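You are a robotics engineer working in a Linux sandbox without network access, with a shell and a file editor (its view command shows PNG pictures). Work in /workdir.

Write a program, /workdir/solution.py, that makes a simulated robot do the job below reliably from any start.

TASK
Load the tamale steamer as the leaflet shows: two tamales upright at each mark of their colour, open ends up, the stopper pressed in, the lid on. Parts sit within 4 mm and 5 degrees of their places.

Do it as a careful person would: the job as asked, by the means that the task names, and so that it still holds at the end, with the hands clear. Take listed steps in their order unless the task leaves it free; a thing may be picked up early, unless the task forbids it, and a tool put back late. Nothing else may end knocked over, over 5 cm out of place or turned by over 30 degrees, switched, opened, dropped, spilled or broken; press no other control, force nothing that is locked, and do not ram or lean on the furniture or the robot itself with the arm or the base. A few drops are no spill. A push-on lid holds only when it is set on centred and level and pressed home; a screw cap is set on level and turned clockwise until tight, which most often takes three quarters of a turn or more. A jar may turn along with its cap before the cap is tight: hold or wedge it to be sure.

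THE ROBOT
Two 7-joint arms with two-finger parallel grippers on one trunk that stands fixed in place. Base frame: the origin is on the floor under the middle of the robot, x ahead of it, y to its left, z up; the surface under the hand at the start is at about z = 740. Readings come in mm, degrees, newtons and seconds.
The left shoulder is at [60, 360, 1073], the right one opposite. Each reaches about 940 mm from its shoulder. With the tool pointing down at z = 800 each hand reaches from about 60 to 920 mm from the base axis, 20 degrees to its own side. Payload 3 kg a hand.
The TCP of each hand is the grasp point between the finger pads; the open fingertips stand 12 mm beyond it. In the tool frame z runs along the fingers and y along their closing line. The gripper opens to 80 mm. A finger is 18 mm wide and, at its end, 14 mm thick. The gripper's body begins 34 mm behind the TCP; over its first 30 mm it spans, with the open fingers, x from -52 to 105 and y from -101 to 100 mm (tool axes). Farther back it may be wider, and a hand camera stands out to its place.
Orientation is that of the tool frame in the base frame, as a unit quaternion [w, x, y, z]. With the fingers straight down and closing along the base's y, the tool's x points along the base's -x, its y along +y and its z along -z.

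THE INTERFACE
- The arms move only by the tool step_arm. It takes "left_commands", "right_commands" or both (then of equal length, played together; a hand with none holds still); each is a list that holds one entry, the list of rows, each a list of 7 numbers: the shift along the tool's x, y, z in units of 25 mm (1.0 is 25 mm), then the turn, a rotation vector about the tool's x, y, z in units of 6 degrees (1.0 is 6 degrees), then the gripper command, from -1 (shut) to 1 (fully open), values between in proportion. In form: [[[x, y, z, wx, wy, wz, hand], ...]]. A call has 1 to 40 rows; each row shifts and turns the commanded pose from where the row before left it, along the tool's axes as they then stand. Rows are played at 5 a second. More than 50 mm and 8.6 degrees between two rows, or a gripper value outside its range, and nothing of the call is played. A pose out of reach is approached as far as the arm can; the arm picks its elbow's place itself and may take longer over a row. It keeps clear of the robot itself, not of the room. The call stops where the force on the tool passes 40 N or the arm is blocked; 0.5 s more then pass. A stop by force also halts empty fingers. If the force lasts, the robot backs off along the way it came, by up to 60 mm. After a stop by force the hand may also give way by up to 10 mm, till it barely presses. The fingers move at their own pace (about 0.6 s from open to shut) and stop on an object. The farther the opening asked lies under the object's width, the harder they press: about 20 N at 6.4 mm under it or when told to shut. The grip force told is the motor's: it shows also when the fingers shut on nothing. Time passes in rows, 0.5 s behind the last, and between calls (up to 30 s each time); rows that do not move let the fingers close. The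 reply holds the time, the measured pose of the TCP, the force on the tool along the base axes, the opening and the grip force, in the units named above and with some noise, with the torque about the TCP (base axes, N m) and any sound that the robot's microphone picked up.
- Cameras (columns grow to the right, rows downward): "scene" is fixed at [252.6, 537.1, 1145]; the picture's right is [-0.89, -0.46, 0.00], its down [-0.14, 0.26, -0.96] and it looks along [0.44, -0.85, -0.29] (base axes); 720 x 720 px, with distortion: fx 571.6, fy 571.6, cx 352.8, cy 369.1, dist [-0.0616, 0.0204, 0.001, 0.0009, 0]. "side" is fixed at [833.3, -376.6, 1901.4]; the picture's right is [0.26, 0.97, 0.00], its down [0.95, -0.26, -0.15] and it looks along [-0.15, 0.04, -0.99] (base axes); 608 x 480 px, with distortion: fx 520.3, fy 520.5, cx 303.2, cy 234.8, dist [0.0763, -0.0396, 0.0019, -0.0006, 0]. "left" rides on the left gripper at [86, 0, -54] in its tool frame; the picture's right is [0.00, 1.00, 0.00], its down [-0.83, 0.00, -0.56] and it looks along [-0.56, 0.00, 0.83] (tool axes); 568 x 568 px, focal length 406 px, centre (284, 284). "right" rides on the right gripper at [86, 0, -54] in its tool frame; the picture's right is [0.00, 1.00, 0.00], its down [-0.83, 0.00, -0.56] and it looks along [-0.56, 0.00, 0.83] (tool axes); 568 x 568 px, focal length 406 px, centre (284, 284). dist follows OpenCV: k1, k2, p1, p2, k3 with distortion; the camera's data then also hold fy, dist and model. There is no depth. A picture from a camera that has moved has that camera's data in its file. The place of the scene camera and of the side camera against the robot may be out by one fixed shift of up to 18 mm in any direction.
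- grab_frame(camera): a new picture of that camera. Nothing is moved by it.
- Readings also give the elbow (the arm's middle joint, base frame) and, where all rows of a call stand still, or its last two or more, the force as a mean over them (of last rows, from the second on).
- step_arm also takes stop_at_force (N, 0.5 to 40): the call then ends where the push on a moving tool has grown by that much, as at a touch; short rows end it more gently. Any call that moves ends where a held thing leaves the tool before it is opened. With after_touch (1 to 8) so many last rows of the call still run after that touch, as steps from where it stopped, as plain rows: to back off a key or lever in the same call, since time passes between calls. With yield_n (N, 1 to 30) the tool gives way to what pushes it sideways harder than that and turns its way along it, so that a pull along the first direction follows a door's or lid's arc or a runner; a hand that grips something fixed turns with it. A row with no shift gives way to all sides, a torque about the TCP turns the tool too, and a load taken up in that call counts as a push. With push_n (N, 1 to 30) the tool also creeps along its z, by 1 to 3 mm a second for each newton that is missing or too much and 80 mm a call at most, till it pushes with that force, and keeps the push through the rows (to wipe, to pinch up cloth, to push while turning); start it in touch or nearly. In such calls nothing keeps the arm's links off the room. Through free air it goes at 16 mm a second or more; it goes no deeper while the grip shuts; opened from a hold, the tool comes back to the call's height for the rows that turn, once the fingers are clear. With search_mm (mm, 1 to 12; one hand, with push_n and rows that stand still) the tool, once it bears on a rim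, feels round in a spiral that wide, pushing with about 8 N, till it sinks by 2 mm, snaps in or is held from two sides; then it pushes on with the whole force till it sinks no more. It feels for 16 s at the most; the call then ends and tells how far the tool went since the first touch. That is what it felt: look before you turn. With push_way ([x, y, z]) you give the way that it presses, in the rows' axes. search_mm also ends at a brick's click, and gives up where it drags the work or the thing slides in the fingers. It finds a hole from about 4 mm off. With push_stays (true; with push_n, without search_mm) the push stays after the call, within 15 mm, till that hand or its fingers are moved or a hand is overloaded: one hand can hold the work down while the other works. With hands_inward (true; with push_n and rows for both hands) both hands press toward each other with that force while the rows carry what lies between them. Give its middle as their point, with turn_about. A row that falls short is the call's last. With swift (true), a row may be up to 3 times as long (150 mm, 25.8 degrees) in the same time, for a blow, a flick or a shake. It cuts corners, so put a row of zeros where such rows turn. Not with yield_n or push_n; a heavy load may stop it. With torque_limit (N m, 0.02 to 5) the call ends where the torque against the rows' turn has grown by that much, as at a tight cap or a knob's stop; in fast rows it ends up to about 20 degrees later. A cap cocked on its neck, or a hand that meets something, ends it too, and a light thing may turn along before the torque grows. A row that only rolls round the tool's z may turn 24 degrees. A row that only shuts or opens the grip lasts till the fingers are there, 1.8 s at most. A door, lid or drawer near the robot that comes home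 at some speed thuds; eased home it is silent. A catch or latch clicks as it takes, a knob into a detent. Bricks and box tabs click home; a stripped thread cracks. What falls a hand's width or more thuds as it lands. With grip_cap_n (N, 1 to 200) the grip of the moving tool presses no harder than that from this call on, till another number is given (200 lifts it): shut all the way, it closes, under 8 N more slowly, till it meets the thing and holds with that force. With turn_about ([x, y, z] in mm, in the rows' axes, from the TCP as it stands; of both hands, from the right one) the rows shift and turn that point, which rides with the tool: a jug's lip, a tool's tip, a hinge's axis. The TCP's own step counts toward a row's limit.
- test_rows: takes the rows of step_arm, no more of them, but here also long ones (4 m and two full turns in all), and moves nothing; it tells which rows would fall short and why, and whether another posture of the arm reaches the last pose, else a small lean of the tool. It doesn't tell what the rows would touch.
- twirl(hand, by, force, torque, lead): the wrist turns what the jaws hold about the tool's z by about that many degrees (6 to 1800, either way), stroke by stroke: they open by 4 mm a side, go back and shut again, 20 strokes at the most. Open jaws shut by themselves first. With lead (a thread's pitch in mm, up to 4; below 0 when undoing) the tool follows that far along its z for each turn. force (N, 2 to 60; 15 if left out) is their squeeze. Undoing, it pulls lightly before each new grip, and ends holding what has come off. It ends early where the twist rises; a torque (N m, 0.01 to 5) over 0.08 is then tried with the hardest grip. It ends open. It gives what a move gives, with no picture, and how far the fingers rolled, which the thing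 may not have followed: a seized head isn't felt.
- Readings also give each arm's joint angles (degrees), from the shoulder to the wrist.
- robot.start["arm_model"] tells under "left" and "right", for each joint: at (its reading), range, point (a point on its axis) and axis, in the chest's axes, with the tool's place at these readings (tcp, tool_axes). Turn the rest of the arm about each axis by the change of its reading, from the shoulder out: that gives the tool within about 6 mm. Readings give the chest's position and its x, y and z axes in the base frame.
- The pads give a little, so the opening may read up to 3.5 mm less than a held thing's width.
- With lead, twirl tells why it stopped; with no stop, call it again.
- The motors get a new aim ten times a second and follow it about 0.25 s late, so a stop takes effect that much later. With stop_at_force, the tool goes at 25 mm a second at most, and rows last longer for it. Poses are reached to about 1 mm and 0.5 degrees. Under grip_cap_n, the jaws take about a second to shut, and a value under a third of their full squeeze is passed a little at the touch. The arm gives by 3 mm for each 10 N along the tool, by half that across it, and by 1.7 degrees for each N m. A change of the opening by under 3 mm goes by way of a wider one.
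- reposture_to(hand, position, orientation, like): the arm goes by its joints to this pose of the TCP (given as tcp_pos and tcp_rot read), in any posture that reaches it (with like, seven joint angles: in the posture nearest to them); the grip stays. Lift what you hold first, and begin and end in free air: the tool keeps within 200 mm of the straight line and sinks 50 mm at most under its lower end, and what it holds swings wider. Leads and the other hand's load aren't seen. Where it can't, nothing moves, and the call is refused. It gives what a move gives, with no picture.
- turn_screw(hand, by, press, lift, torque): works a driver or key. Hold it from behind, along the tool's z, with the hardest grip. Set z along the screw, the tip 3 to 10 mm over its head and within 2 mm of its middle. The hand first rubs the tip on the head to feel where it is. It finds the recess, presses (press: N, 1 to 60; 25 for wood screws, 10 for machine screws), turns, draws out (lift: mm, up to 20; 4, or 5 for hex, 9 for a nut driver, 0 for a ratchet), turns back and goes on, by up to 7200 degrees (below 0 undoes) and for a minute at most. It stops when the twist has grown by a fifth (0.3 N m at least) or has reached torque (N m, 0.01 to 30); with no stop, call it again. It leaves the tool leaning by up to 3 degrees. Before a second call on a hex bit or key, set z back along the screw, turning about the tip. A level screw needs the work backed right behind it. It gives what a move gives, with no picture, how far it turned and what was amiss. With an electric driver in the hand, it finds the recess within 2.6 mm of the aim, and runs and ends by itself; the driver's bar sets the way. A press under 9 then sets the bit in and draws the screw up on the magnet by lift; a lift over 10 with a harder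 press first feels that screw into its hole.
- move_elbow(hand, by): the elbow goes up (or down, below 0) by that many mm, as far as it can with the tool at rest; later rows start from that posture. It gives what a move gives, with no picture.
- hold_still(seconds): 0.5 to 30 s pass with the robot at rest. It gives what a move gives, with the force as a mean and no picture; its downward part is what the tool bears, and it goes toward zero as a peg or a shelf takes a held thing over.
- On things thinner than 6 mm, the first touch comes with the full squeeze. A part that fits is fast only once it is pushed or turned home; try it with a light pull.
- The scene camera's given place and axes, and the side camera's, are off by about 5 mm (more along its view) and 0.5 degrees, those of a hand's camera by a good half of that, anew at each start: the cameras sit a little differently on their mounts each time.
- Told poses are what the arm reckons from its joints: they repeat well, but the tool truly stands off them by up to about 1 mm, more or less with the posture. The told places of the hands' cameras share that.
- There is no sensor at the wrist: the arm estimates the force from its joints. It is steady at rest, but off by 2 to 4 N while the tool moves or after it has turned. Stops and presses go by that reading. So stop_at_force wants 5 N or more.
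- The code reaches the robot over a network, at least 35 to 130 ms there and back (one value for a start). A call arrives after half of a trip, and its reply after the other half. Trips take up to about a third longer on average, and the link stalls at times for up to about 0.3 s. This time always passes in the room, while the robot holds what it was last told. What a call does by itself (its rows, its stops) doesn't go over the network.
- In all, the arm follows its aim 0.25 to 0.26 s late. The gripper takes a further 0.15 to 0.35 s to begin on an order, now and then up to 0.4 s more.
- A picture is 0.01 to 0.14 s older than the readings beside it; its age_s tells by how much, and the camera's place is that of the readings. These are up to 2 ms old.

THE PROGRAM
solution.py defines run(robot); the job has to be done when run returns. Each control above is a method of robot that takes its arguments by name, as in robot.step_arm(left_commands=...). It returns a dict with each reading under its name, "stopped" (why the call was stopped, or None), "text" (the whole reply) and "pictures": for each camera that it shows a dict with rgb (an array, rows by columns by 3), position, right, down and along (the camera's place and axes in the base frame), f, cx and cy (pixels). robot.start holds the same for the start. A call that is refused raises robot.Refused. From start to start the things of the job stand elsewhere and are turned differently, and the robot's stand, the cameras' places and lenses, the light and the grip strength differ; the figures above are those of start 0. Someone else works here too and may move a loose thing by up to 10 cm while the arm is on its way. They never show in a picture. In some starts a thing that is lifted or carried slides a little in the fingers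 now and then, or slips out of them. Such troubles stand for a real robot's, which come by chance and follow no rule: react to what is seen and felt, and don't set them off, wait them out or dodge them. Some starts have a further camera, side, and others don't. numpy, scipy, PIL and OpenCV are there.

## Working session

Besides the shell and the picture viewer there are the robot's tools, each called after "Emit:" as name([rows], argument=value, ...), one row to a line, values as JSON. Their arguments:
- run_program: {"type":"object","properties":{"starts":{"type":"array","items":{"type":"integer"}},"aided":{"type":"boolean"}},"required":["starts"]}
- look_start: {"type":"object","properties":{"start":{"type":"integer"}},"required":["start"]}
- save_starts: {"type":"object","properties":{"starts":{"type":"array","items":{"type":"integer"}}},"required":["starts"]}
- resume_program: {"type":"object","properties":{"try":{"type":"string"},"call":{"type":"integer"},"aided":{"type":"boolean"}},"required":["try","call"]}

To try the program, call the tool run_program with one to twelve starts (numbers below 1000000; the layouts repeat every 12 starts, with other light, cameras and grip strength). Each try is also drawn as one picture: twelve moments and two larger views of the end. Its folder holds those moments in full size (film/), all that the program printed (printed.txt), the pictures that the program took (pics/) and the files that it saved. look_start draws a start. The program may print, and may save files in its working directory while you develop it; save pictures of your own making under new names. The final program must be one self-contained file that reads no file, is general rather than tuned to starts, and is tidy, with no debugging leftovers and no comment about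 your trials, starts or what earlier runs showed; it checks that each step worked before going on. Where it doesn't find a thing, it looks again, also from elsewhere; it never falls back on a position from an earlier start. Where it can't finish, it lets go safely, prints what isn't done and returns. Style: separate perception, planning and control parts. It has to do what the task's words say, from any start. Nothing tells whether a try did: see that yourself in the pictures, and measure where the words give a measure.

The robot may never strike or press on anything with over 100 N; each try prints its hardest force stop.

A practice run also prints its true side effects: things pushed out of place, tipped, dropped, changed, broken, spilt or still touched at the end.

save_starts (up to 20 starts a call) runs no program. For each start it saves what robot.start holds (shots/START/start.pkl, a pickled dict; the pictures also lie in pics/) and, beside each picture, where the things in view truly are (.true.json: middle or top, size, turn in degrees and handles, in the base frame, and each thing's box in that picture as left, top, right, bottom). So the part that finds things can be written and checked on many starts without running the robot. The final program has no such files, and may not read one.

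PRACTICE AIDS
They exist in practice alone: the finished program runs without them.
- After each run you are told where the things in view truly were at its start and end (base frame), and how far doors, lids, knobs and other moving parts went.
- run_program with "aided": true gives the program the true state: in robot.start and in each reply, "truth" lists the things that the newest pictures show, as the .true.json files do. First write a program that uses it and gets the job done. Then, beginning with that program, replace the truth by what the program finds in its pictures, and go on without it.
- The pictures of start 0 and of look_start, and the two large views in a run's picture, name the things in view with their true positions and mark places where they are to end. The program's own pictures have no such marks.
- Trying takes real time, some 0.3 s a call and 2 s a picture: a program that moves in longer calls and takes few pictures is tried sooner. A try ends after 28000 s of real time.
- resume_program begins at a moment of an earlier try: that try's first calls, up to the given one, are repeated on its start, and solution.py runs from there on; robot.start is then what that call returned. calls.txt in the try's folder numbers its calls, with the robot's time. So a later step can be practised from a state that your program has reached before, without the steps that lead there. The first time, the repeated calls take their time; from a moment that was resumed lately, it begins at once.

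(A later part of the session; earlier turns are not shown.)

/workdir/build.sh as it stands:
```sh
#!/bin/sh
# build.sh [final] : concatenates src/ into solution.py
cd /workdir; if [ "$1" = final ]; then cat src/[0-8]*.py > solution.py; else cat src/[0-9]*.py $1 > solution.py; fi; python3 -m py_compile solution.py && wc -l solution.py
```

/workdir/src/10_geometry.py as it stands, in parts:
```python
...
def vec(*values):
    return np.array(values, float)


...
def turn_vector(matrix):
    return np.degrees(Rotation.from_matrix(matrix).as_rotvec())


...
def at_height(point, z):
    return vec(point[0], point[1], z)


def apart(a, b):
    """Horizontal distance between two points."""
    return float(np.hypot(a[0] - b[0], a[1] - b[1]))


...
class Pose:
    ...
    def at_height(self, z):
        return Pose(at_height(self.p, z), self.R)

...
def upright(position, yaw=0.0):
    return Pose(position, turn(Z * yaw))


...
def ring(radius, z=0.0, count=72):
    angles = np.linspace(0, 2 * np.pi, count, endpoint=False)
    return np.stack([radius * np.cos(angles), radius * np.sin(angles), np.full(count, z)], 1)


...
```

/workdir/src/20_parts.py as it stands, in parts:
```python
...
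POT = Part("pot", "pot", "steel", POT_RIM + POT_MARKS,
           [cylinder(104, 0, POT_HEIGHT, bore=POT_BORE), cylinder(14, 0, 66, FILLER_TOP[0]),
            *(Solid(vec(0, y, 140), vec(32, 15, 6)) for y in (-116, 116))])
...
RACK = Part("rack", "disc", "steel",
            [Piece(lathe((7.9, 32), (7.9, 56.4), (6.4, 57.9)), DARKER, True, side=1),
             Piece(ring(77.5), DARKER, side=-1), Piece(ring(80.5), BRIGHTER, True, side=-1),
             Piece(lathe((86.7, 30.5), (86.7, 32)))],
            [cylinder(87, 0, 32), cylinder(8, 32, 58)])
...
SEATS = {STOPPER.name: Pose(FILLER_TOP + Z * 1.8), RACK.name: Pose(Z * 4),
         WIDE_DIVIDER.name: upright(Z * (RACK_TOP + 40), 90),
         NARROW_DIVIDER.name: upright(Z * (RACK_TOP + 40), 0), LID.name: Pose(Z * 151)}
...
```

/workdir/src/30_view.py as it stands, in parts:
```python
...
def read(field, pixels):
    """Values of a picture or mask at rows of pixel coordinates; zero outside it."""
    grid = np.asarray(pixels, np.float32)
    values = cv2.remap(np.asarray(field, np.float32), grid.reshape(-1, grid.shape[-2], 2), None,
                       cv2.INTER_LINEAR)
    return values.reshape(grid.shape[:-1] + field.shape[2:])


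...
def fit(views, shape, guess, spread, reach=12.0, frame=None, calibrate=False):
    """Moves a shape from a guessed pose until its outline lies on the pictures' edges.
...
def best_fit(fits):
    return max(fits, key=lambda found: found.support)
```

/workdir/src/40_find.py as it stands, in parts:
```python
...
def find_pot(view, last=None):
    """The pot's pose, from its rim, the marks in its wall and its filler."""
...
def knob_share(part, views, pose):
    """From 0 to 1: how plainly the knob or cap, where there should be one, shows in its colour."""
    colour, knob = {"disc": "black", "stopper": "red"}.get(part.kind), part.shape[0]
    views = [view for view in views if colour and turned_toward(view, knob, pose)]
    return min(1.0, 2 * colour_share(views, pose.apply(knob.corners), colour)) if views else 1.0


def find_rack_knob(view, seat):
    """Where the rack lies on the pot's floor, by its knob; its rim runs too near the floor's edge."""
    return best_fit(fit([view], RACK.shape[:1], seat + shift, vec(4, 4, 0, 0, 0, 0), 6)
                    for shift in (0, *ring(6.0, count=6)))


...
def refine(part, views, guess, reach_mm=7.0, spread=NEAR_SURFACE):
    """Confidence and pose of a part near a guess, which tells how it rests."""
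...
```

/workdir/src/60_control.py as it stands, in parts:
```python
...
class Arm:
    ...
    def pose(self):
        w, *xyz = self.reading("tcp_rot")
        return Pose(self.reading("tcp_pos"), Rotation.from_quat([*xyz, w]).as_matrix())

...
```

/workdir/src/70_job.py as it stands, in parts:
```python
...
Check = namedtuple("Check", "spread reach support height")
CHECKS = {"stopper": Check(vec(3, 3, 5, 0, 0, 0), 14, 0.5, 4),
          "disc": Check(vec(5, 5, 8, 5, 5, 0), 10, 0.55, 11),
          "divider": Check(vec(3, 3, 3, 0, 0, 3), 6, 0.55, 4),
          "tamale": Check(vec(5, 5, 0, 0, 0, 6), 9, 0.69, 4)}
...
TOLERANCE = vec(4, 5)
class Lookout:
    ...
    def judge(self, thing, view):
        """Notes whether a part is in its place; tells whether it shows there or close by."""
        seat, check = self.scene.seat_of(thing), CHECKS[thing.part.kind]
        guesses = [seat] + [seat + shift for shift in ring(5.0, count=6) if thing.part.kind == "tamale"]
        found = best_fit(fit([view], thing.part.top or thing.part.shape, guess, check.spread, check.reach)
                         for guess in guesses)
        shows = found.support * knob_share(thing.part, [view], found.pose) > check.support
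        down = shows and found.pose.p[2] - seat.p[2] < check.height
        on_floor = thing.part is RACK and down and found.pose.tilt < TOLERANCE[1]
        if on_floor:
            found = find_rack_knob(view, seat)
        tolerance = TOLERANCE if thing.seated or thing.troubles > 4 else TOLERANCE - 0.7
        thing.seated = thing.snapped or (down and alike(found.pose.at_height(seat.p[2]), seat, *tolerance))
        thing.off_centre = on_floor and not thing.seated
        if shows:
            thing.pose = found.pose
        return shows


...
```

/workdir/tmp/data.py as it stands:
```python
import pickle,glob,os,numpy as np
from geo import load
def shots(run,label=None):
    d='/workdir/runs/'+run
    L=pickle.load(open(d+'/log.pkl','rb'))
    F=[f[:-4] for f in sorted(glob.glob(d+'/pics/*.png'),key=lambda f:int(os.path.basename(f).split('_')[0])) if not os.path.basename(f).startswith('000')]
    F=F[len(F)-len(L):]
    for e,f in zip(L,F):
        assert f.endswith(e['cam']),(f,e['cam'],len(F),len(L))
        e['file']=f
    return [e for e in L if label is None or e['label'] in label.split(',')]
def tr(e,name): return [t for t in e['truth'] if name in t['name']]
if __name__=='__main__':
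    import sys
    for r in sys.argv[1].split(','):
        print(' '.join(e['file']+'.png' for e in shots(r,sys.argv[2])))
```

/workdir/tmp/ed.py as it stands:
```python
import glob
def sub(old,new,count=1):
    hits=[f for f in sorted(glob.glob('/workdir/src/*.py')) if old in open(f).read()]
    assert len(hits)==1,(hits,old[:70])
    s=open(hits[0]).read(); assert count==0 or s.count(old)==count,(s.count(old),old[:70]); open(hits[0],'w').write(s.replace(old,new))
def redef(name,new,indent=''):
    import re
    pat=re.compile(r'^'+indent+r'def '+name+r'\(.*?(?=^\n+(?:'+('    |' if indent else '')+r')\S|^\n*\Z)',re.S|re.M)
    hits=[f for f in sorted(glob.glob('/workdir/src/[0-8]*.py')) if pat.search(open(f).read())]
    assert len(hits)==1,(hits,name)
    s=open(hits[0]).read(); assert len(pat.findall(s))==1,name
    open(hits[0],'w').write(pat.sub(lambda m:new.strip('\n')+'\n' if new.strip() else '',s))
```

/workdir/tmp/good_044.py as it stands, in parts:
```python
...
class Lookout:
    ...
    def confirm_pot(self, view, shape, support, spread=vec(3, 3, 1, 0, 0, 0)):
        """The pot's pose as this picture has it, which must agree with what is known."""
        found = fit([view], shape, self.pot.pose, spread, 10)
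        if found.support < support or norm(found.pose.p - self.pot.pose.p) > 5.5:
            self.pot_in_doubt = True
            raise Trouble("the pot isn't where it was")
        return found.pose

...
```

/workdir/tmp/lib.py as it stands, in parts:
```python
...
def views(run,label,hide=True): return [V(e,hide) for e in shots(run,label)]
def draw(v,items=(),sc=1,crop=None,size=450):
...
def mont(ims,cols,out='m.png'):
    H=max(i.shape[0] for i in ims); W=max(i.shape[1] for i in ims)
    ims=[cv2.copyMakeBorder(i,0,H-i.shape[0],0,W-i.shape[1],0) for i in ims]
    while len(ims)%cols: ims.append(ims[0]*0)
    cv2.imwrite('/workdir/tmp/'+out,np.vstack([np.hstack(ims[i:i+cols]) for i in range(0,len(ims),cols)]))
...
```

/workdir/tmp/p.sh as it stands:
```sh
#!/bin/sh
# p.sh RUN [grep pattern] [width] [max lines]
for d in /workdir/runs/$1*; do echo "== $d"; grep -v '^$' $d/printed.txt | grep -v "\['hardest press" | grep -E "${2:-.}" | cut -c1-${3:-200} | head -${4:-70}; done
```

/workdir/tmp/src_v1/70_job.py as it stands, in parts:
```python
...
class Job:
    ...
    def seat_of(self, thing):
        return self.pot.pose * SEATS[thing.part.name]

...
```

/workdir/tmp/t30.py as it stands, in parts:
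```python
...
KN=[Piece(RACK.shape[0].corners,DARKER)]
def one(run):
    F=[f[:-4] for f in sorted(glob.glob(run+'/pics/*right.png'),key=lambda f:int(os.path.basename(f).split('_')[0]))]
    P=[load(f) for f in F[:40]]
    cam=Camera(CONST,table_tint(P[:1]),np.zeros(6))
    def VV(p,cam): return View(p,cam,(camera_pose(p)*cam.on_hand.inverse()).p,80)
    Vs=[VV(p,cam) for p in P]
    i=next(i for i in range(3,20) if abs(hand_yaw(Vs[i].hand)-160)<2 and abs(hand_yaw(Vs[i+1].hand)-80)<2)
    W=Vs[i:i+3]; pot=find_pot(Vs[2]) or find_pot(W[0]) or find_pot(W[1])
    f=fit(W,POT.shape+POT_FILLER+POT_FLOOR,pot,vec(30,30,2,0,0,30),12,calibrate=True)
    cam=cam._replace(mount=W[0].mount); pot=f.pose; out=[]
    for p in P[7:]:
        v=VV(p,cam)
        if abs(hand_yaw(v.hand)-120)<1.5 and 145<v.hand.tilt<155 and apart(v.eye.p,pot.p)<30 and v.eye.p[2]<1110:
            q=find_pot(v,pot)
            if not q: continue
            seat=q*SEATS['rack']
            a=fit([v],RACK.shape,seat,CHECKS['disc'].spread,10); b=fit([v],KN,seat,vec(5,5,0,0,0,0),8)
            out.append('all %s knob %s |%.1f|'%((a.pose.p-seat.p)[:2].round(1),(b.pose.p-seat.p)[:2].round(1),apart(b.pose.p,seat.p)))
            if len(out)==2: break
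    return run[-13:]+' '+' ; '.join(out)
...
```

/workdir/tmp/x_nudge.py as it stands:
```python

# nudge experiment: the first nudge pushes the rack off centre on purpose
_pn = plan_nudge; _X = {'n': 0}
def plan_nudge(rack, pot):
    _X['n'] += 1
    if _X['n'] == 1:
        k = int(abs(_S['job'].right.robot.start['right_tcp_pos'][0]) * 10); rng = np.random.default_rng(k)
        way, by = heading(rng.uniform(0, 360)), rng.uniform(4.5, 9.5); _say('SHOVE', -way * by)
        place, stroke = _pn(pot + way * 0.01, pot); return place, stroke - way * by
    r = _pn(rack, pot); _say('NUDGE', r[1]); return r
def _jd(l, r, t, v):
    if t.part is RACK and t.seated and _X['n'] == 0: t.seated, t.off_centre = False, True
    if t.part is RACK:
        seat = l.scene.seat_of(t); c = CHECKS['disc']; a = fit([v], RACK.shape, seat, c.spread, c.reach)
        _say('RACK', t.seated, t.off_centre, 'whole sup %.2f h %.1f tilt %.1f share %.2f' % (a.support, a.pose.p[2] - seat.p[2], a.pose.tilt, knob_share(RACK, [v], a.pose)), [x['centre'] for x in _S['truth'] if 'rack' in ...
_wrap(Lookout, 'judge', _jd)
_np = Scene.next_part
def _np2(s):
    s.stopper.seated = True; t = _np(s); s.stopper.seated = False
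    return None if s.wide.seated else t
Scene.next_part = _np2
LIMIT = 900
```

```bash
cd /workdir/tmp && cat > t32.py <<'E'
from lib import *
for run in sorted(glob.glob('../runs/048*')):
    run=os.path.basename(run); vs=views(run,'look_into_pot')
    for v in vs[:4]:
        pot=find_pot(v,v.th['pot']); seat=pot*SEATS['rack']; k=find_rack_knob(v,seat)
        t=[x['centre'] for x in v.e['truth'] if 'rack' in x['name']]
        a=fit([v],RACK.shape,k.pose,np.zeros(6),0); b=fit([v],RACK.shape,k.pose,vec(.3,.3,1,0,0,0),2.5); c=fit([v],RACK.shape,k.pose,vec(0,0,8,0,0,0),10)
        print(run[-4:],(k.pose.p-seat.p)[:2].round(1),t and (t[0]-seat.p).round(1),'knob %.2f share %.2f | fixed %.2f | near %.2f | z %.2f %.1f | refine %.2f'%(k.support,knob_share(RACK,[v],k.pose),a.support,b.support,c.support,c.pose.p[2]-seat.p[2],refine(RACK,[v],k.pose)[0]))
    for v in views(run,'view_from_the_side'):
        f=fit([v],POT.shape,v.th['pot'],vec(5,5,5,0,0,0),10); print('    side',(f.pose.p-v.th['pot'].p).round(1),'%.2f'%f.support)
E
python3 t32.py
```

```text
t300 [-0.1  0.2] [-265.1  311.5   23.7] knob 0.00 share 0.00 | fixed 0.07 | near 0.89 | z 0.87 7.6 | refine 0.00
t300 [-0.9 -1. ] [-0.9 -0.6 27.6] knob 1.00 share 1.00 | fixed 0.84 | near 0.84 | z 0.84 0.4 | refine 0.86
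t300 [4.1 0.1] [ 4.   0.6 27.7] knob 1.00 share 1.00 | fixed 0.84 | near 0.85 | z 0.85 0.6 | refine 0.63
t300 [ 0.4 -0.5] [ 1.   0.6 27.7] knob 1.00 share 1.00 | fixed 0.44 | near 0.44 | z 0.73 7.4 | refine 0.74
    side [ 2.6 -6.4 -1.9] 0.37
    side [-0.6  1.   0. ] 0.70
    side [-0.5  1.6  0.2] 0.81
t301 [-0.7  0.3] [-0.7 -0.3 27.8] knob 1.00 share 1.00 | fixed 0.64 | near 0.74 | z 0.76 6.4 | refine 0.82
t301 [ 0.6 -8.6] [ 1.2 -9.5 27.7] knob 1.00 share 1.00 | fixed 0.91 | near 0.91 | z 0.91 -0.5 | refine 0.92
t301 [ 0.6 -8.6] [ 1.3 -9.3 28. ] knob 1.00 share 1.00 | fixed 0.87 | near 0.86 | z 0.86 -0.5 | refine 0.86
t301 [ 0.6 -8.6] [ 1.2 -9.5 27.9] knob 1.00 share 1.00 | fixed 0.87 | near 0.87 | z 0.88 -0.5 | refine 0.88
    side [0.4 0.6 0.3] 0.71
t303 [-0.1 -1.6] [ 0.5 -2.1 28.2] knob 1.00 share 1.00 | fixed 0.87 | near 0.93 | z 0.86 0.2 | refine 0.94
t303 [ 7.2 -0.6] [ 7.3 -1.  27.9] knob 1.00 share 1.00 | fixed 0.90 | near 0.90 | z 0.90 -0.3 | refine 0.90
t303 [1.4 0.1] [ 1.2 -1.  28. ] knob 1.00 share 1.00 | fixed 0.88 | near 0.89 | z 0.85 -0.4 | refine 0.85
t303 [1.3 0.1] [ 1.4  0.  28.3] knob 0.98 share 1.00 | fixed 0.85 | near 0.88 | z 0.85 -0.2 | refine 0.83
    side [1.1 1.5 0.2] 0.70
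    side [ 1.4  0.5 -0. ] 0.80
t304 [ 0.1 -0.6] [-0.3 -0.1 28.1] knob 1.00 share 1.00 | fixed 0.69 | near 0.82 | z 0.71 5.3 | refine 0.83
t304 [-1.2 -7.4] [-1.4 -7.4 28.2] knob 1.00 share 1.00 | fixed 0.93 | near 0.93 | z 0.93 -0.2 | refine 0.93
t304 [-1.2 -7.4] [-1.3 -7.5 28.2] knob 1.00 share 1.00 | fixed 0.95 | near 0.96 | z 0.95 -0.4 | refine 0.96
t304 [-1.2 -7.4] [-1.3 -7.3 28.2] knob 1.00 share 1.00 | fixed 0.94 | near 0.95 | z 0.94 -0.3 | refine 0.94
    side [-1.  -0.6  1.8] 0.70
t306 [0.6 0.4] [ 1.   0.5 27.9] knob 1.00 share 1.00 | fixed 0.71 | near 0.74 | z 0.75 8.1 | refine 0.83
t306 [-7.6 -1.1] [-8.2 -1.3 27.6] knob 1.00 share 1.00 | fixed 0.87 | near 0.87 | z 0.87 -0.8 | refine 0.87
t306 [-7.6 -1.1] [-8.1 -1.5 27.8] knob 1.00 share 1.00 | fixed 0.82 | near 0.81 | z 0.81 -0.8 | refine 0.81
t306 [-7.6 -1.1] [-8.1 -1.5 28. ] knob 1.00 share 1.00 | fixed 0.85 | near 0.85 | z 0.85 -0.9 | refine 0.85
    side [-0.9  0.7  0.3] 0.71
6022 [-0.2  0.2] [ 0.2  0.5 28.4] knob 1.00 share 1.00 | fixed 0.48 | near 0.49 | z 0.82 6.8 | refine 0.82
6022 [-0.8 -8.5] [-0.7 -8.6 28.6] knob 1.00 share 1.00 | fixed 0.88 | near 0.87 | z 0.88 -0.2 | refine 0.87
6022 [-0.8 -8.6] [-0.5 -8.7 28.5] knob 1.00 share 1.00 | fixed 0.86 | near 0.86 | z 0.86 -0.2 | refine 0.86
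6022 [-0.8 -8.6] [-0.8 -8.8 28.6] knob 1.00 share 1.00 | fixed 0.90 | near 0.90 | z 0.90 -0.2 | refine 0.90
    side [0.8 1.2 0. ] 0.69
```

```bash
cd /workdir/tmp && cat > e91.py <<'E'
from ed import *
sub('''          "disc": Check(vec(5, 5, 8, 5, 5, 0), 10, 0.55, 11),
''','''          "rack": Check(vec(0, 0, 8, 0, 0, 0), 10, 0.5, 11),
          "lid": Check(vec(5, 5, 8, 5, 5, 0), 10, 0.55, 11),
''')
redef('find_rack_knob','''
def likely_places(part, view, seat):
    """Where to look for a part near its seat; the rack's knob shows better than its rim."""
    if part is RACK:
        return [best_fit(fit([view], RACK.shape[:1], seat + shift, vec(4, 4, 0, 0, 0, 0), 6)
                         for shift in (0, *ring(6.0, count=6))).pose]
    return [seat] + [seat + shift for shift in ring(5.0, count=6) if part.kind == "tamale"]
''')
sub('''        seat, check = self.scene.seat_of(thing), CHECKS[thing.part.kind]
        guesses = [seat] + [seat + shift for shift in ring(5.0, count=6) if thing.part.kind == "tamale"]
''','''        seat, check = self.scene.seat_of(thing), CHECKS.get(thing.part.name) or CHECKS[thing.part.kind]
''')
sub('''                         for guess in guesses)
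        shows''','''                         for guess in likely_places(thing.part, view, seat))
        shows''')
sub('''        on_floor = thing.part is RACK and down and found.pose.tilt < TOLERANCE[1]
        if on_floor:
            found = find_rack_knob(view, seat)
''','')
sub('thing.off_centre = on_floor and not thing.seated','thing.off_centre = thing.part is RACK and down and not thing.seated')
E
python3 e91.py && grep -n "def judge" -A15 ../src/70_job.py && grep -n "def likely_places" -B3 -A11 ../src/40_find.py
python3 - <<'E'
s=open('t30.py').read()
s=s.replace("a=fit([v],RACK.shape,seat,CHECKS['disc'].spread,10); b=fit([v],KN,seat,vec(5,5,0,0,0,0),8)","b=fit([v],RACK.shape,likely_places(RACK,v,seat)[0],CHECKS['rack'].spread,10)")
a=s.index("out.append("); b=s.index("\n",a)
s=s[:a]+"out.append('|%.1f| sup %.2f h %.1f'%(apart(b.pose.p,seat.p),b.support*knob_share(RACK,[v],b.pose),b.pose.p[2]-seat.p[2])); break"+s[b:]
s=s.replace("pot=find_pot(Vs[2]) or find_pot(W[0]) or find_pot(W[1])","pot=upright(at_height(W[2].hand.p+X*50,740.5),0)")
open('t30.py','w').write(s)
E
python3 t30.py 044 046 | paste - - -
cat > t33.py <<'E'
from lib import *
from multiprocessing import Pool
def one(run):
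    try:
        v=next(v for v in views(run,'look_into_pot') if v.e['step']=='rack' and any('rack' in x['name'] and abs(x['centre'][2]-773)<1.5 and x['centre'][0]>750 for x in v.e['truth']))
        seat=find_pot(v,v.th['pot'])*SEATS['rack']; b=fit([v],RACK.shape,likely_places(RACK,v,seat)[0],CHECKS['rack'].spread,10)
        t=[x['centre'] for x in v.e['truth'] if 'rack' in x['name']][0]
        return run,apart(b.pose.p,seat.p),apart(b.pose.p,t),b.support*knob_share(RACK,[v],b.pose),b.pose.p[2]-seat.p[2]
    except Exception as e: return None
R=[r for r in Pool(4).map(one,[os.path.basename(os.path.dirname(f)) for f in sorted(glob.glob('../runs/0[234]*/log.pkl'))]) if r]
A=np.array([r[1:] for r in R]); print(len(R)); print(np.percentile(A,[0,5,50,95,100],axis=0))
for v in views('048_start300','view_from_the_side'): print(v.hand.p,turn_vector(v.hand.R),v.e['read']['left_joint angles'])
E
python3 t33.py
```

```text
229:    def judge(self, thing, view):
230-        """Notes whether a part is in its place; tells whether it shows there or close by."""
231-        seat, check = self.scene.seat_of(thing), CHECKS.get(thing.part.name) or CHECKS[thing.part.kind]
232-        found = best_fit(fit([view], thing.part.top or thing.part.shape, guess, check.spread, check.reach)
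233-                         for guess in likely_places(thing.part, view, seat))
234-        shows = found.support * knob_share(thing.part, [view], found.pose) > check.support
235-        down = shows and found.pose.p[2] - seat.p[2] < check.height
236-        tolerance = TOLERANCE if thing.seated or thing.troubles > 4 else TOLERANCE - 0.7
237-        thing.seated = thing.snapped or (down and alike(found.pose.at_height(seat.p[2]), seat, *tolerance))
238-        thing.off_centre = thing.part is RACK and down and not thing.seated
239-        if shows:
240-            thing.pose = found.pose
241-        return shows
242-
243-
244-# ======================================================================================
206-    return min(1.0, 2 * colour_share(views, pose.apply(knob.corners), colour)) if views else 1.0
207-
208-
209:def likely_places(part, view, seat):
210-    """Where to look for a part near its seat; the rack's knob shows better than its rim."""
211-    if part is RACK:
212-        return [best_fit(fit([view], RACK.shape[:1], seat + shift, vec(4, 4, 0, 0, 0, 0), 6)
213-                         for shift in (0, *ring(6.0, count=6))).pose]
214-    return [seat] + [seat + shift for shift in ring(5.0, count=6) if part.kind == "tamale"]
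215-
216-
217-def band_contrast(part, view, pose, levels):
218-    """How much redder a tamale is at these levels along it than to either side of them."""
219-    toward = unit(pose.inverse().apply(view.eye.p) * vec(1, 1, 0))
220-    girth = part.shape[0].corners * vec(1, 1, 0)
/044_start300 |0.3| sup 0.75 h 7.3	/044_start301 |1.3| sup 0.83 h -0.3	/044_start302 |0.8| sup 0.82 h 6.5
/044_start303 |0.6| sup 0.70 h 5.4	/044_start304 |1.1| sup 0.88 h -0.4	/044_start305 |1.6| sup 0.93 h -0.7
/044_start306 |1.8| sup 0.86 h -0.7	/044_start307 |1.7| sup 0.85 h 0.4	/044_start308 |1.1| sup 0.82 h -0.2
/044_start309 |1.3| sup 0.84 h 6.2	/044_start310 |0.8| sup 0.60 h 4.7	/044_start311 |1.1| sup 0.68 h 9.3
046_start5012 |0.6| sup 0.80 h 6.0	046_start5113 |2.4| sup 0.86 h -0.4	046_start5214 |1.0| sup 0.94 h -0.4
046_start5315 |2.1| sup 0.89 h -0.6	046_start5416 |0.5| sup 0.85 h 7.4	046_start5517 |1.5| sup 0.68 h 8.7
046_start5618 |0.7| sup 0.78 h 6.3	046_start5719 |0.3| sup 0.79 h 7.5	046_start5820 |1.3| sup 0.77 h -0.2
046_start5921 |1.0| sup 0.57 h 5.0	046_start6022 |4.8| sup 0.91 h -0.5	046_start6123 |0.6| sup 0.67 h 6.7
88
[[ 0.31  0.13  0.49 -0.79]
 [ 0.41  0.21  0.6  -0.54]
 [ 1.02  0.74  0.77  4.94]
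 [ 2.14  1.92  0.87  8.05]
 [ 2.49  2.47  0.92  8.83]]
[ 678.8  -78.4 1052.2] [ 78.57 116.29 -31.77] [36.0, 25.4, -2.6, 97.1, 54.3, 30.1, -75.7]
[ 679.   -77.8 1053.6] [ 78.64 115.96 -31.76] [38.4, 25.4, -5.5, 97.0, 56.2, 30.8, -76.9]
[ 679.4  -77.3 1052.8] [ 78.61 116.67 -31.46] [10.6, 27.5, 26.9, 99.2, 33.5, 23.1, -64.2]
```

```bash
cd /workdir/tmp && python3 - <<'E'
from ed import *
sub('"rack": Check(vec(0, 0, 8, 0, 0, 0), 10, 0.5, 11)','"rack": Check(vec(0, 0, 8, 0, 0, 0), 10, 0.4, 12)')
from lib import *
ims=[]
for v in views('048_start300','view_from_the_side')[:2]:
    f=fit([v],POT.shape,v.th['pot'],vec(5,5,5,0,0,0),10); ims.append(draw(v,[(POT.shape,f.pose)],sc=.9))
    print([( (g.pose.p-v.th['pot'].p).round(1),round(g.support,2)) for g in (fit([v],POT.shape,v.th['pot'],vec(5,5,5,0,0,0),r) for r in (4,6,10))])
mont(ims,2)
E
```

```text
[(array([-0.7,  1.4, -1.1]), np.float64(0.7)), (array([-0.7,  1.4, -1.1]), np.float64(0.7)), (array([ 2.6, -6.4, -1.9]), np.float64(0.37))]
[(array([-0.6,  1. ,  0. ]), np.float64(0.7)), (array([-0.6,  1. ,  0. ]), np.float64(0.7)), (array([-0.6,  1. ,  0. ]), np.float64(0.7))]
```

View /workdir/tmp/m.png

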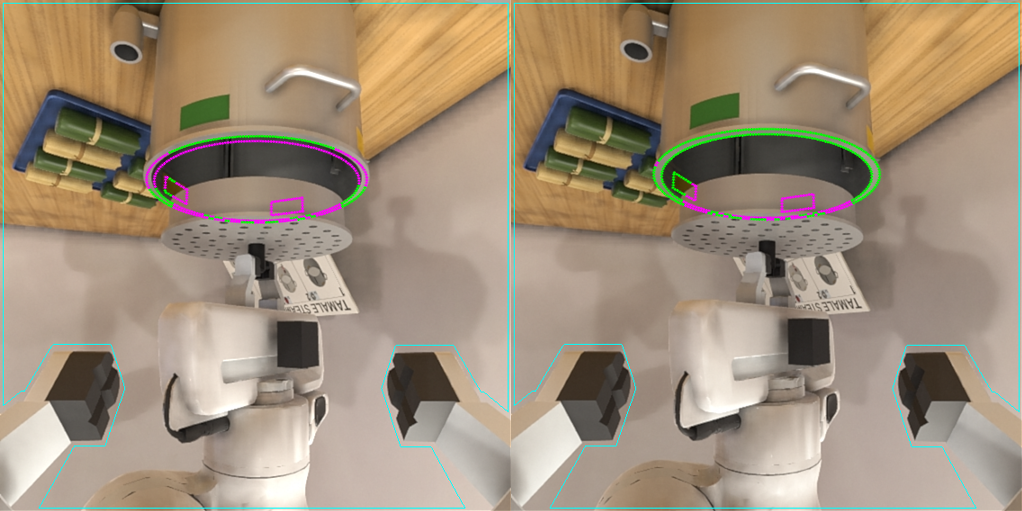

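```bash
cd /workdir/tmp && python3 - <<'E'
from ed import *
sub("        found = fit([view], shape, self.pot.pose, spread, 10)\n","        found = best_fit(fit([view], shape, self.pot.pose, spread, reach) for reach in (10, 5))\n")
E
sed -i 's/return None if s.wide.seated else t/return None if s.narrow.seated and any(x.seated for x in s.tamales) else t/' x_nudge.py
cd .. && ./build.sh tmp/x_nudge.py
```

```text
2252 solution.py
```

Emit:
run_program(starts=[301,304,306,6022], aided=true)

```text
start 301: the program ran to its end; ended at 78 s after 41 calls; force stops 0; side effects: none; picture: runs/049_start301/film.png
truly, at the start (base frame, mm): steaming rack middle [504.0, -83.0, 769.0], turned 167.0 degrees; wide divider middle [804.0, 154.0, 788.0], turned 12.0 degrees; narrow divider middle [794.0, 201.0, 788.0], turned 12.0 degrees; banana leaf tamale middle [616.0, -446.0, 760.0], turned -104.0 degrees; banana leaf tamale middle [721.0, -552.0, 760.0], turned -108.0 degrees; corn husk tamale middle [597.0, -513.0, 760.0], turned -105.0 degrees; corn husk tamale middle [559.0, -648.0, 760.0], turned -107.0 degrees; banana leaf tamale middle [578.0, -579.0, 760.0], turned -104.0 degrees; banana leaf tamale middle [684.0, -684.0, 760.0], turned -108.0 degrees; corn husk tamale middle [741.0, -483.0, 760.0], turned -105.0 degrees; corn husk tamale middle [703.0, -617.0, 760.0], turned -107.0 degrees; steamer lid middle [872.0, -7.0, 766.0], turned -93.0 degrees; filler stopper middle [476.0, -312.0, 754.0], turned 87.0 degrees; steamer pot middle [747.0, -240.0, 820.0], turned -90.0 degrees; tamale tray middle [649.0, -565.0, 746.0], turned -106.0 degrees; divider holder middle [799.0, 177.0, 751.0], turned 12.0 degrees
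truly, at the end (base frame, mm): steaming rack middle [764.0, -238.0, 773.0], turned 176.0 degrees; wide divider middle [804.0, 154.0, 788.0], turned 12.0 degrees; narrow divider middle [794.0, 201.0, 788.0], turned 12.0 degrees; banana leaf tamale middle [616.0, -446.0, 760.0], turned -104.0 degrees; banana leaf tamale middle [721.0, -552.0, 760.0], turned -108.0 degrees; corn husk tamale middle [597.0, -513.0, 760.0], turned -105.0 degrees; corn husk tamale middle [559.0, -648.0, 760.0], turned -107.0 degrees; banana leaf tamale middle [578.0, -579.0, 760.0], turned -104.0 degrees; banana leaf tamale middle [684.0, -684.0, 760.0], turned -108.0 degrees; corn husk tamale middle [741.0, -483.0, 760.0], turned -105.0 degrees; corn husk tamale middle [703.0, -617.0, 760.0], turned -107.0 degrees; steamer lid middle [872.0, -7.0, 766.0], turned -93.0 degrees; filler stopper middle [476.0, -312.0, 754.0], turned 87.0 degrees; steamer pot middle [747.0, -240.0, 820.0], turned -90.0 degrees; crank nut middle [545.0, 380.0, 748.0], turned -90.0 degrees; mill crank middle [547.0, 493.0, 777.0], turned -87.0 degrees

start 304: the program ran to its end; ended at 81 s after 42 calls; force stops 0; side effects: none; picture: runs/049_start304/film.png
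truly, at the start (base frame, mm): steaming rack middle [655.0, -5.0, 769.0], turned -90.0 degrees; wide divider middle [708.0, 138.0, 788.0], turned 16.0 degrees; narrow divider middle [695.0, 185.0, 788.0], turned 16.0 degrees; banana leaf tamale middle [595.0, -448.0, 760.0], turned -103.0 degrees; banana leaf tamale middle [702.0, -552.0, 760.0], turned -107.0 degrees; corn husk tamale middle [577.0, -516.0, 760.0], turned -104.0 degrees; corn husk tamale middle [542.0, -651.0, 760.0], turned -106.0 degrees; banana leaf tamale middle [560.0, -582.0, 760.0], turned -103.0 degrees; banana leaf tamale middle [667.0, -685.0, 760.0], turned -107.0 degrees; corn husk tamale middle [721.0, -482.0, 760.0], turned -104.0 degrees; corn husk tamale middle [685.0, -618.0, 760.0], turned -106.0 degrees; steamer lid middle [891.0, -18.0, 766.0], turned -89.0 degrees; filler stopper middle [584.0, -160.0, 754.0], turned 157.0 degrees; tamale tray middle [630.0, -566.0, 746.0], turned -105.0 degrees
truly, at the end (base frame, mm): steaming rack middle [765.0, -240.0, 773.0], turned -80.0 degrees; wide divider middle [708.0, 138.0, 788.0], turned 16.0 degrees; narrow divider middle [695.0, 185.0, 788.0], turned 16.0 degrees; banana leaf tamale middle [595.0, -448.0, 760.0], turned -103.0 degrees; banana leaf tamale middle [702.0, -552.0, 760.0], turned -107.0 degrees; corn husk tamale middle [577.0, -516.0, 760.0], turned -104.0 degrees; corn husk tamale middle [542.0, -651.0, 760.0], turned -106.0 degrees; banana leaf tamale middle [560.0, -582.0, 760.0], turned -103.0 degrees; banana leaf tamale middle [667.0, -685.0, 760.0], turned -107.0 degrees; corn husk tamale middle [721.0, -482.0, 760.0], turned -104.0 degrees; corn husk tamale middle [685.0, -618.0, 760.0], turned -106.0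 degrees; steamer lid middle [891.0, -18.0, 766.0], turned -89.0 degrees; filler stopper middle [584.0, -160.0, 754.0], turned 157.0 degrees; steamer pot middle [747.0, -240.0, 820.0], turned -90.0 degrees; crank nut middle [545.0, 380.0, 748.0], turned -90.0 degrees; mill crank middle [547.0, 493.0, 777.0], turned -87.0 degrees

start 306: the program ran to its end; ended at 79 s after 42 calls; force stops 0; side effects: none; picture: runs/049_start306/film.png
truly, at the start (base frame, mm): steaming rack middle [441.0, -23.0, 769.0], turned 9.0 degrees; wide divider middle [777.0, 141.0, 788.0], turned -5.0 degrees; narrow divider middle [781.0, 189.0, 788.0], turned -5.0 degrees; banana leaf tamale middle [621.0, -455.0, 760.0], turned -115.0 degrees; banana leaf tamale middle [704.0, -578.0, 760.0], turned -119.0 degrees; corn husk tamale middle [590.0, -517.0, 760.0], turned -116.0 degrees; corn husk tamale middle [526.0, -642.0, 760.0], turned -118.0 degrees; banana leaf tamale middle [559.0, -578.0, 760.0], turned -115.0 degrees; banana leaf tamale middle [642.0, -701.0, 760.0], turned -119.0 degrees; corn husk tamale middle [737.0, -514.0, 760.0], turned -116.0 degrees; corn husk tamale middle [674.0, -639.0, 760.0], turned -118.0 degrees; steamer lid middle [833.0, 1.0, 766.0], turned -88.0 degrees; filler stopper middle [549.0, -209.0, 754.0], turned 165.0 degrees; cone strainer middle [160.0, -645.0, 765.0], turned -180.0 degrees
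truly, at the end (base frame, mm): steaming rack middle [764.0, -239.0, 773.0], turned 18.0 degrees; wide divider middle [777.0, 141.0, 788.0], turned -5.0 degrees; narrow divider middle [781.0, 189.0, 788.0], turned -5.0 degrees; banana leaf tamale middle [621.0, -455.0, 760.0], turned -115.0 degrees; banana leaf tamale middle [704.0, -578.0, 760.0], turned -119.0 degrees; corn husk tamale middle [590.0, -517.0, 760.0], turned -116.0 degrees; corn husk tamale middle [526.0, -642.0, 760.0], turned -118.0 degrees; banana leaf tamale middle [559.0, -578.0, 760.0], turned -115.0 degrees; banana leaf tamale middle [642.0, -701.0, 760.0], turned -119.0 degrees; corn husk tamale middle [737.0, -514.0, 760.0], turned -116.0 degrees; corn husk tamale middle [674.0, -639.0, 760.0], turned -118.0 degrees; steamer lid middle [833.0, 1.0, 766.0], turned -88.0 degrees; filler stopper middle [549.0, -209.0, 754.0], turned 165.0 degrees; steamer pot middle [747.0, -240.0, 820.0], turned -90.0 degrees; crank nut middle [545.0, 380.0, 748.0], turned -90.0 degrees; mill crank middle [547.0, 493.0, 777.0], turned -87.0 degrees

start 6022: the program ran to its end; ended at 85 s after 46 calls; force stops 0; side effects: none; picture: runs/049_start6022/film.png
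truly, at the start (base frame, mm): steaming rack middle [434.0, -112.0, 769.0], turned -22.0 degrees; wide divider middle [789.0, 161.0, 788.0], turned 25.0 degrees; narrow divider middle [769.0, 205.0, 788.0], turned 25.0 degrees; banana leaf tamale middle [610.0, -431.0, 760.0], turned -87.0 degrees; banana leaf tamale middle [741.0, -502.0, 760.0], turned -91.0 degrees; corn husk tamale middle [611.0, -501.0, 760.0], turned -88.0 degrees; corn husk tamale middle [613.0, -641.0, 760.0], turned -90.0 degrees; banana leaf tamale middle [612.0, -569.0, 760.0], turned -87.0 degrees; banana leaf tamale middle [743.0, -640.0, 760.0], turned -91.0 degrees; corn husk tamale middle [740.0, -430.0, 760.0], turned -88.0 degrees; corn husk tamale middle [742.0, -570.0, 760.0], turned -90.0 degrees; steamer lid middle [861.0, -11.0, 766.0], turned -86.0 degrees; filler stopper middle [586.0, -175.0, 754.0], turned 82.0 degrees; tamale tray middle [676.0, -536.0, 746.0], turned -89.0 degrees; steamer pot middle [747.0, -240.0, 820.0], turned -90.0 degrees; cone strainer middle [160.0, -645.0, 765.0], turned -180.0 degrees
truly, at the end (base frame, mm): steaming rack middle [765.0, -240.0, 773.0], turned -12.0 degrees; wide divider middle [789.0, 161.0, 788.0], turned 25.0 degrees; narrow divider middle [769.0, 205.0, 788.0], turned 25.0 degrees; banana leaf tamale middle [610.0, -431.0, 760.0], turned -87.0 degrees; banana leaf tamale middle [741.0, -502.0, 760.0], turned -91.0 degrees; corn husk tamale middle [611.0, -501.0, 760.0], turned -88.0 degrees; corn husk tamale middle [613.0, -641.0, 760.0], turned -90.0 degrees; banana leaf tamale middle [612.0, -569.0, 760.0], turned -87.0 degrees; banana leaf tamale middle [743.0, -640.0, 760.0], turned -91.0 degrees; corn husk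 tamale middle [740.0, -430.0, 760.0], turned -88.0 degrees; corn husk tamale middle [742.0, -570.0, 760.0], turned -90.0 degrees; steamer lid middle [861.0, -11.0, 766.0], turned -86.0 degrees; filler stopper middle [586.0, -175.0, 754.0], turned 82.0 degrees; steamer pot middle [747.0, -240.0, 820.0], turned -90.0 degrees; crank nut middle [545.0, 380.0, 748.0], turned -90.0 degrees; mill crank middle [547.0, 493.0, 777.0], turned -87.0 degrees
```

```bash
cd /workdir && tmp/p.sh 049 'RACK|Loading|NUDGE|SHOVE|judge (wide|narr|ban)|!!|Error|felt' 110 22 | sed 's/whole.*share [0-9.]*//; s/sup .*//'
```

```text
== /workdir/runs/049_start301
    seat = l.scene.seat_of(t); c = CHECKS['disc']; a = fit([v], RACK.shape, seat, c.spread, c.reach)
KeyError: 'disc'
== /workdir/runs/049_start304
    seat = l.scene.seat_of(t); c = CHECKS['disc']; a = fit([v], RACK.shape, seat, c.spread, c.reach)
KeyError: 'disc'
== /workdir/runs/049_start306
    seat = l.scene.seat_of(t); c = CHECKS['disc']; a = fit([v], RACK.shape, seat, c.spread, c.reach)
KeyError: 'disc'
== /workdir/runs/049_start6022
    seat = l.scene.seat_of(t); c = CHECKS['disc']; a = fit([v], RACK.shape, seat, c.spread, c.reach)
KeyError: 'disc'
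```

```bash
cd /workdir && sed -i "s/CHECKS\['disc'\]/CHECKS['lid']/" tmp/x_nudge.py && grep -n "CHECKS" src/*.py | cut -c1-120 && ./build.sh tmp/x_nudge.py
```

```text
src/70_job.py:12:CHECKS = {"stopper": Check(vec(3, 3, 5, 0, 0, 0), 14, 0.5, 4),
src/70_job.py:231:        seat, check = self.scene.seat_of(thing), CHECKS.get(thing.part.name) or CHECKS[thing.part.kind
2252 solution.py
```

Emit:
run_program(starts=[301,304,306,6022], aided=true)

```text
start 301: the program ran to its end; ended at 445 s after 233 calls; force stops 0; side effects: none; picture: runs/050_start301/film.png
truly, at the start (base frame, mm): steaming rack middle [504.0, -83.0, 769.0], turned 167.0 degrees; wide divider middle [804.0, 154.0, 788.0], turned 12.0 degrees; narrow divider middle [794.0, 201.0, 788.0], turned 12.0 degrees; banana leaf tamale middle [616.0, -446.0, 760.0], turned -104.0 degrees; banana leaf tamale middle [721.0, -552.0, 760.0], turned -108.0 degrees; corn husk tamale middle [597.0, -513.0, 760.0], turned -105.0 degrees; corn husk tamale middle [559.0, -648.0, 760.0], turned -107.0 degrees; banana leaf tamale middle [578.0, -579.0, 760.0], turned -104.0 degrees; banana leaf tamale middle [684.0, -684.0, 760.0], turned -108.0 degrees; corn husk tamale middle [741.0, -483.0, 760.0], turned -105.0 degrees; corn husk tamale middle [703.0, -617.0, 760.0], turned -107.0 degrees; steamer lid middle [872.0, -7.0, 766.0], turned -93.0 degrees; filler stopper middle [476.0, -312.0, 754.0], turned 87.0 degrees; steamer pot middle [747.0, -240.0, 820.0], turned -90.0 degrees; tamale tray middle [649.0, -565.0, 746.0], turned -106.0 degrees; divider holder middle [799.0, 177.0, 751.0], turned 12.0 degrees
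truly, at the end (base frame, mm): steaming rack middle [766.0, -238.0, 773.0], turned 176.0 degrees; wide divider middle [765.0, -238.0, 816.0], turned -90.0 degrees; narrow divider middle [765.0, -238.0, 816.0], turned -180.0 degrees; banana leaf tamale middle [707.0, -215.0, 828.0], turned 136.0 degrees; banana leaf tamale middle [721.0, -552.0, 760.0], turned -108.0 degrees; corn husk tamale middle [597.0, -513.0, 760.0], turned -105.0 degrees; corn husk tamale middle [559.0, -648.0, 760.0], turned -107.0 degrees; banana leaf tamale middle [578.0, -579.0, 760.0], turned -104.0 degrees; banana leaf tamale middle [684.0, -684.0, 760.0], turned -108.0 degrees; corn husk tamale middle [741.0, -483.0, 760.0], turned -105.0 degrees; corn husk tamale middle [703.0, -617.0, 760.0], turned -107.0 degrees; steamer lid middle [872.0, -7.0, 766.0], turned -93.0 degrees; filler stopper middle [476.0, -312.0, 754.0], turned 87.0 degrees; crank nut middle [545.0, 380.0, 748.0], turned -90.0 degrees; mill crank middle [547.0, 493.0, 777.0], turned -87.0 degrees; corn hopper middle [650.0, 370.0, 767.0], turned -90.0 degrees

start 304: the program ran to its end; ended at 428 s after 229 calls; force stops 0; side effects: none; picture: runs/050_start304/film.png
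truly, at the start (base frame, mm): steaming rack middle [655.0, -5.0, 769.0], turned -90.0 degrees; wide divider middle [708.0, 138.0, 788.0], turned 16.0 degrees; narrow divider middle [695.0, 185.0, 788.0], turned 16.0 degrees; banana leaf tamale middle [595.0, -448.0, 760.0], turned -103.0 degrees; banana leaf tamale middle [702.0, -552.0, 760.0], turned -107.0 degrees; corn husk tamale middle [577.0, -516.0, 760.0], turned -104.0 degrees; corn husk tamale middle [542.0, -651.0, 760.0], turned -106.0 degrees; banana leaf tamale middle [560.0, -582.0, 760.0], turned -103.0 degrees; banana leaf tamale middle [667.0, -685.0, 760.0], turned -107.0 degrees; corn husk tamale middle [721.0, -482.0, 760.0], turned -104.0 degrees; corn husk tamale middle [685.0, -618.0, 760.0], turned -106.0 degrees; steamer lid middle [891.0, -18.0, 766.0], turned -89.0 degrees; filler stopper middle [584.0, -160.0, 754.0], turned 157.0 degrees; tamale tray middle [630.0, -566.0, 746.0], turned -105.0 degrees
truly, at the end (base frame, mm): steaming rack middle [765.0, -239.0, 773.0], turned -80.0 degrees; wide divider middle [764.0, -239.0, 816.0], turned -90.0 degrees; narrow divider middle [764.0, -239.0, 816.0], turned -180.0 degrees; banana leaf tamale middle [706.0, -215.0, 828.0], turned 135.0 degrees; banana leaf tamale middle [702.0, -552.0, 760.0], turned -107.0 degrees; corn husk tamale middle [577.0, -516.0, 760.0], turned -104.0 degrees; corn husk tamale middle [542.0, -651.0, 760.0], turned -106.0 degrees; banana leaf tamale middle [560.0, -582.0, 760.0], turned -103.0 degrees; banana leaf tamale middle [667.0, -685.0, 760.0], turned -107.0 degrees; corn husk tamale middle [721.0, -482.0, 760.0], turned -104.0 degrees; corn husk tamale middle [685.0, -618.0, 760.0], turned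 -106.0 degrees; steamer lid middle [891.0, -18.0, 766.0], turned -89.0 degrees; filler stopper middle [584.0, -160.0, 754.0], turned 157.0 degrees; crank nut middle [545.0, 380.0, 748.0], turned -90.0 degrees; mill crank middle [547.0, 493.0, 777.0], turned -87.0 degrees; corn hopper middle [650.0, 370.0, 767.0], turned -90.0 degrees

start 306: the program ran to its end; ended at 439 s after 237 calls; force stops 0; side effects: none; picture: runs/050_start306/film.png
truly, at the start (base frame, mm): steaming rack middle [441.0, -23.0, 769.0], turned 9.0 degrees; wide divider middle [777.0, 141.0, 788.0], turned -5.0 degrees; narrow divider middle [781.0, 189.0, 788.0], turned -5.0 degrees; banana leaf tamale middle [621.0, -455.0, 760.0], turned -115.0 degrees; banana leaf tamale middle [704.0, -578.0, 760.0], turned -119.0 degrees; corn husk tamale middle [590.0, -517.0, 760.0], turned -116.0 degrees; corn husk tamale middle [526.0, -642.0, 760.0], turned -118.0 degrees; banana leaf tamale middle [559.0, -578.0, 760.0], turned -115.0 degrees; banana leaf tamale middle [642.0, -701.0, 760.0], turned -119.0 degrees; corn husk tamale middle [737.0, -514.0, 760.0], turned -116.0 degrees; corn husk tamale middle [674.0, -639.0, 760.0], turned -118.0 degrees; steamer lid middle [833.0, 1.0, 766.0], turned -88.0 degrees; filler stopper middle [549.0, -209.0, 754.0], turned 165.0 degrees; cone strainer middle [160.0, -645.0, 765.0], turned -180.0 degrees
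truly, at the end (base frame, mm): steaming rack middle [765.0, -239.0, 773.0], turned 19.0 degrees; wide divider middle [766.0, -241.0, 816.0], turned -90.0 degrees; narrow divider middle [765.0, -240.0, 816.0], turned -180.0 degrees; banana leaf tamale middle [707.0, -215.0, 828.0], turned 135.0 degrees; banana leaf tamale middle [704.0, -578.0, 760.0], turned -119.0 degrees; corn husk tamale middle [590.0, -517.0, 760.0], turned -116.0 degrees; corn husk tamale middle [526.0, -642.0, 760.0], turned -118.0 degrees; banana leaf tamale middle [559.0, -578.0, 760.0], turned -115.0 degrees; banana leaf tamale middle [642.0, -701.0, 760.0], turned -119.0 degrees; corn husk tamale middle [737.0, -514.0, 760.0], turned -116.0 degrees; corn husk tamale middle [674.0, -639.0, 760.0], turned -118.0 degrees; steamer lid middle [833.0, 1.0, 766.0], turned -88.0 degrees; filler stopper middle [549.0, -209.0, 754.0], turned 165.0 degrees; crank nut middle [545.0, 380.0, 748.0], turned -90.0 degrees; mill crank middle [547.0, 493.0, 777.0], turned -87.0 degrees; corn hopper middle [650.0, 370.0, 767.0], turned -90.0 degrees

start 6022: the program ran to its end; ended at 429 s after 229 calls; force stops 0; side effects: none; picture: runs/050_start6022/film.png
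truly, at the start (base frame, mm): steaming rack middle [434.0, -112.0, 769.0], turned -22.0 degrees; wide divider middle [789.0, 161.0, 788.0], turned 25.0 degrees; narrow divider middle [769.0, 205.0, 788.0], turned 25.0 degrees; banana leaf tamale middle [610.0, -431.0, 760.0], turned -87.0 degrees; banana leaf tamale middle [741.0, -502.0, 760.0], turned -91.0 degrees; corn husk tamale middle [611.0, -501.0, 760.0], turned -88.0 degrees; corn husk tamale middle [613.0, -641.0, 760.0], turned -90.0 degrees; banana leaf tamale middle [612.0, -569.0, 760.0], turned -87.0 degrees; banana leaf tamale middle [743.0, -640.0, 760.0], turned -91.0 degrees; corn husk tamale middle [740.0, -430.0, 760.0], turned -88.0 degrees; corn husk tamale middle [742.0, -570.0, 760.0], turned -90.0 degrees; steamer lid middle [861.0, -11.0, 766.0], turned -86.0 degrees; filler stopper middle [586.0, -175.0, 754.0], turned 82.0 degrees; tamale tray middle [676.0, -536.0, 746.0], turned -89.0 degrees; steamer pot middle [747.0, -240.0, 820.0], turned -90.0 degrees; cone strainer middle [160.0, -645.0, 765.0], turned -180.0 degrees
truly, at the end (base frame, mm): steaming rack middle [765.0, -239.0, 773.0], turned -12.0 degrees; wide divider middle [766.0, -238.0, 816.0], turned -90.0 degrees; narrow divider middle [765.0, -239.0, 816.0], turned -180.0 degrees; banana leaf tamale middle [707.0, -215.0, 828.0], turned 136.0 degrees; banana leaf tamale middle [741.0, -502.0, 760.0], turned -91.0 degrees; corn husk tamale middle [611.0, -501.0, 760.0], turned -88.0 degrees; corn husk tamale middle [613.0, -641.0, 760.0], turned -90.0 degrees; banana leaf tamale middle [612.0, -569.0, 760.0], turned -87.0 degrees; banana leaf tamale middle [743.0, -640.0, 760.0], turned -91.0 degrees; corn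 husk tamale middle [740.0, -430.0, 760.0], turned -88.0 degrees; corn husk tamale middle [742.0, -570.0, 760.0], turned -90.0 degrees; steamer lid middle [861.0, -11.0, 766.0], turned -86.0 degrees; filler stopper middle [586.0, -175.0, 754.0], turned 82.0 degrees; crank nut middle [545.0, 380.0, 748.0], turned -90.0 degrees; mill crank middle [547.0, 493.0, 777.0], turned -87.0 degrees; corn hopper middle [650.0, 370.0, 767.0], turned -90.0 degrees
```

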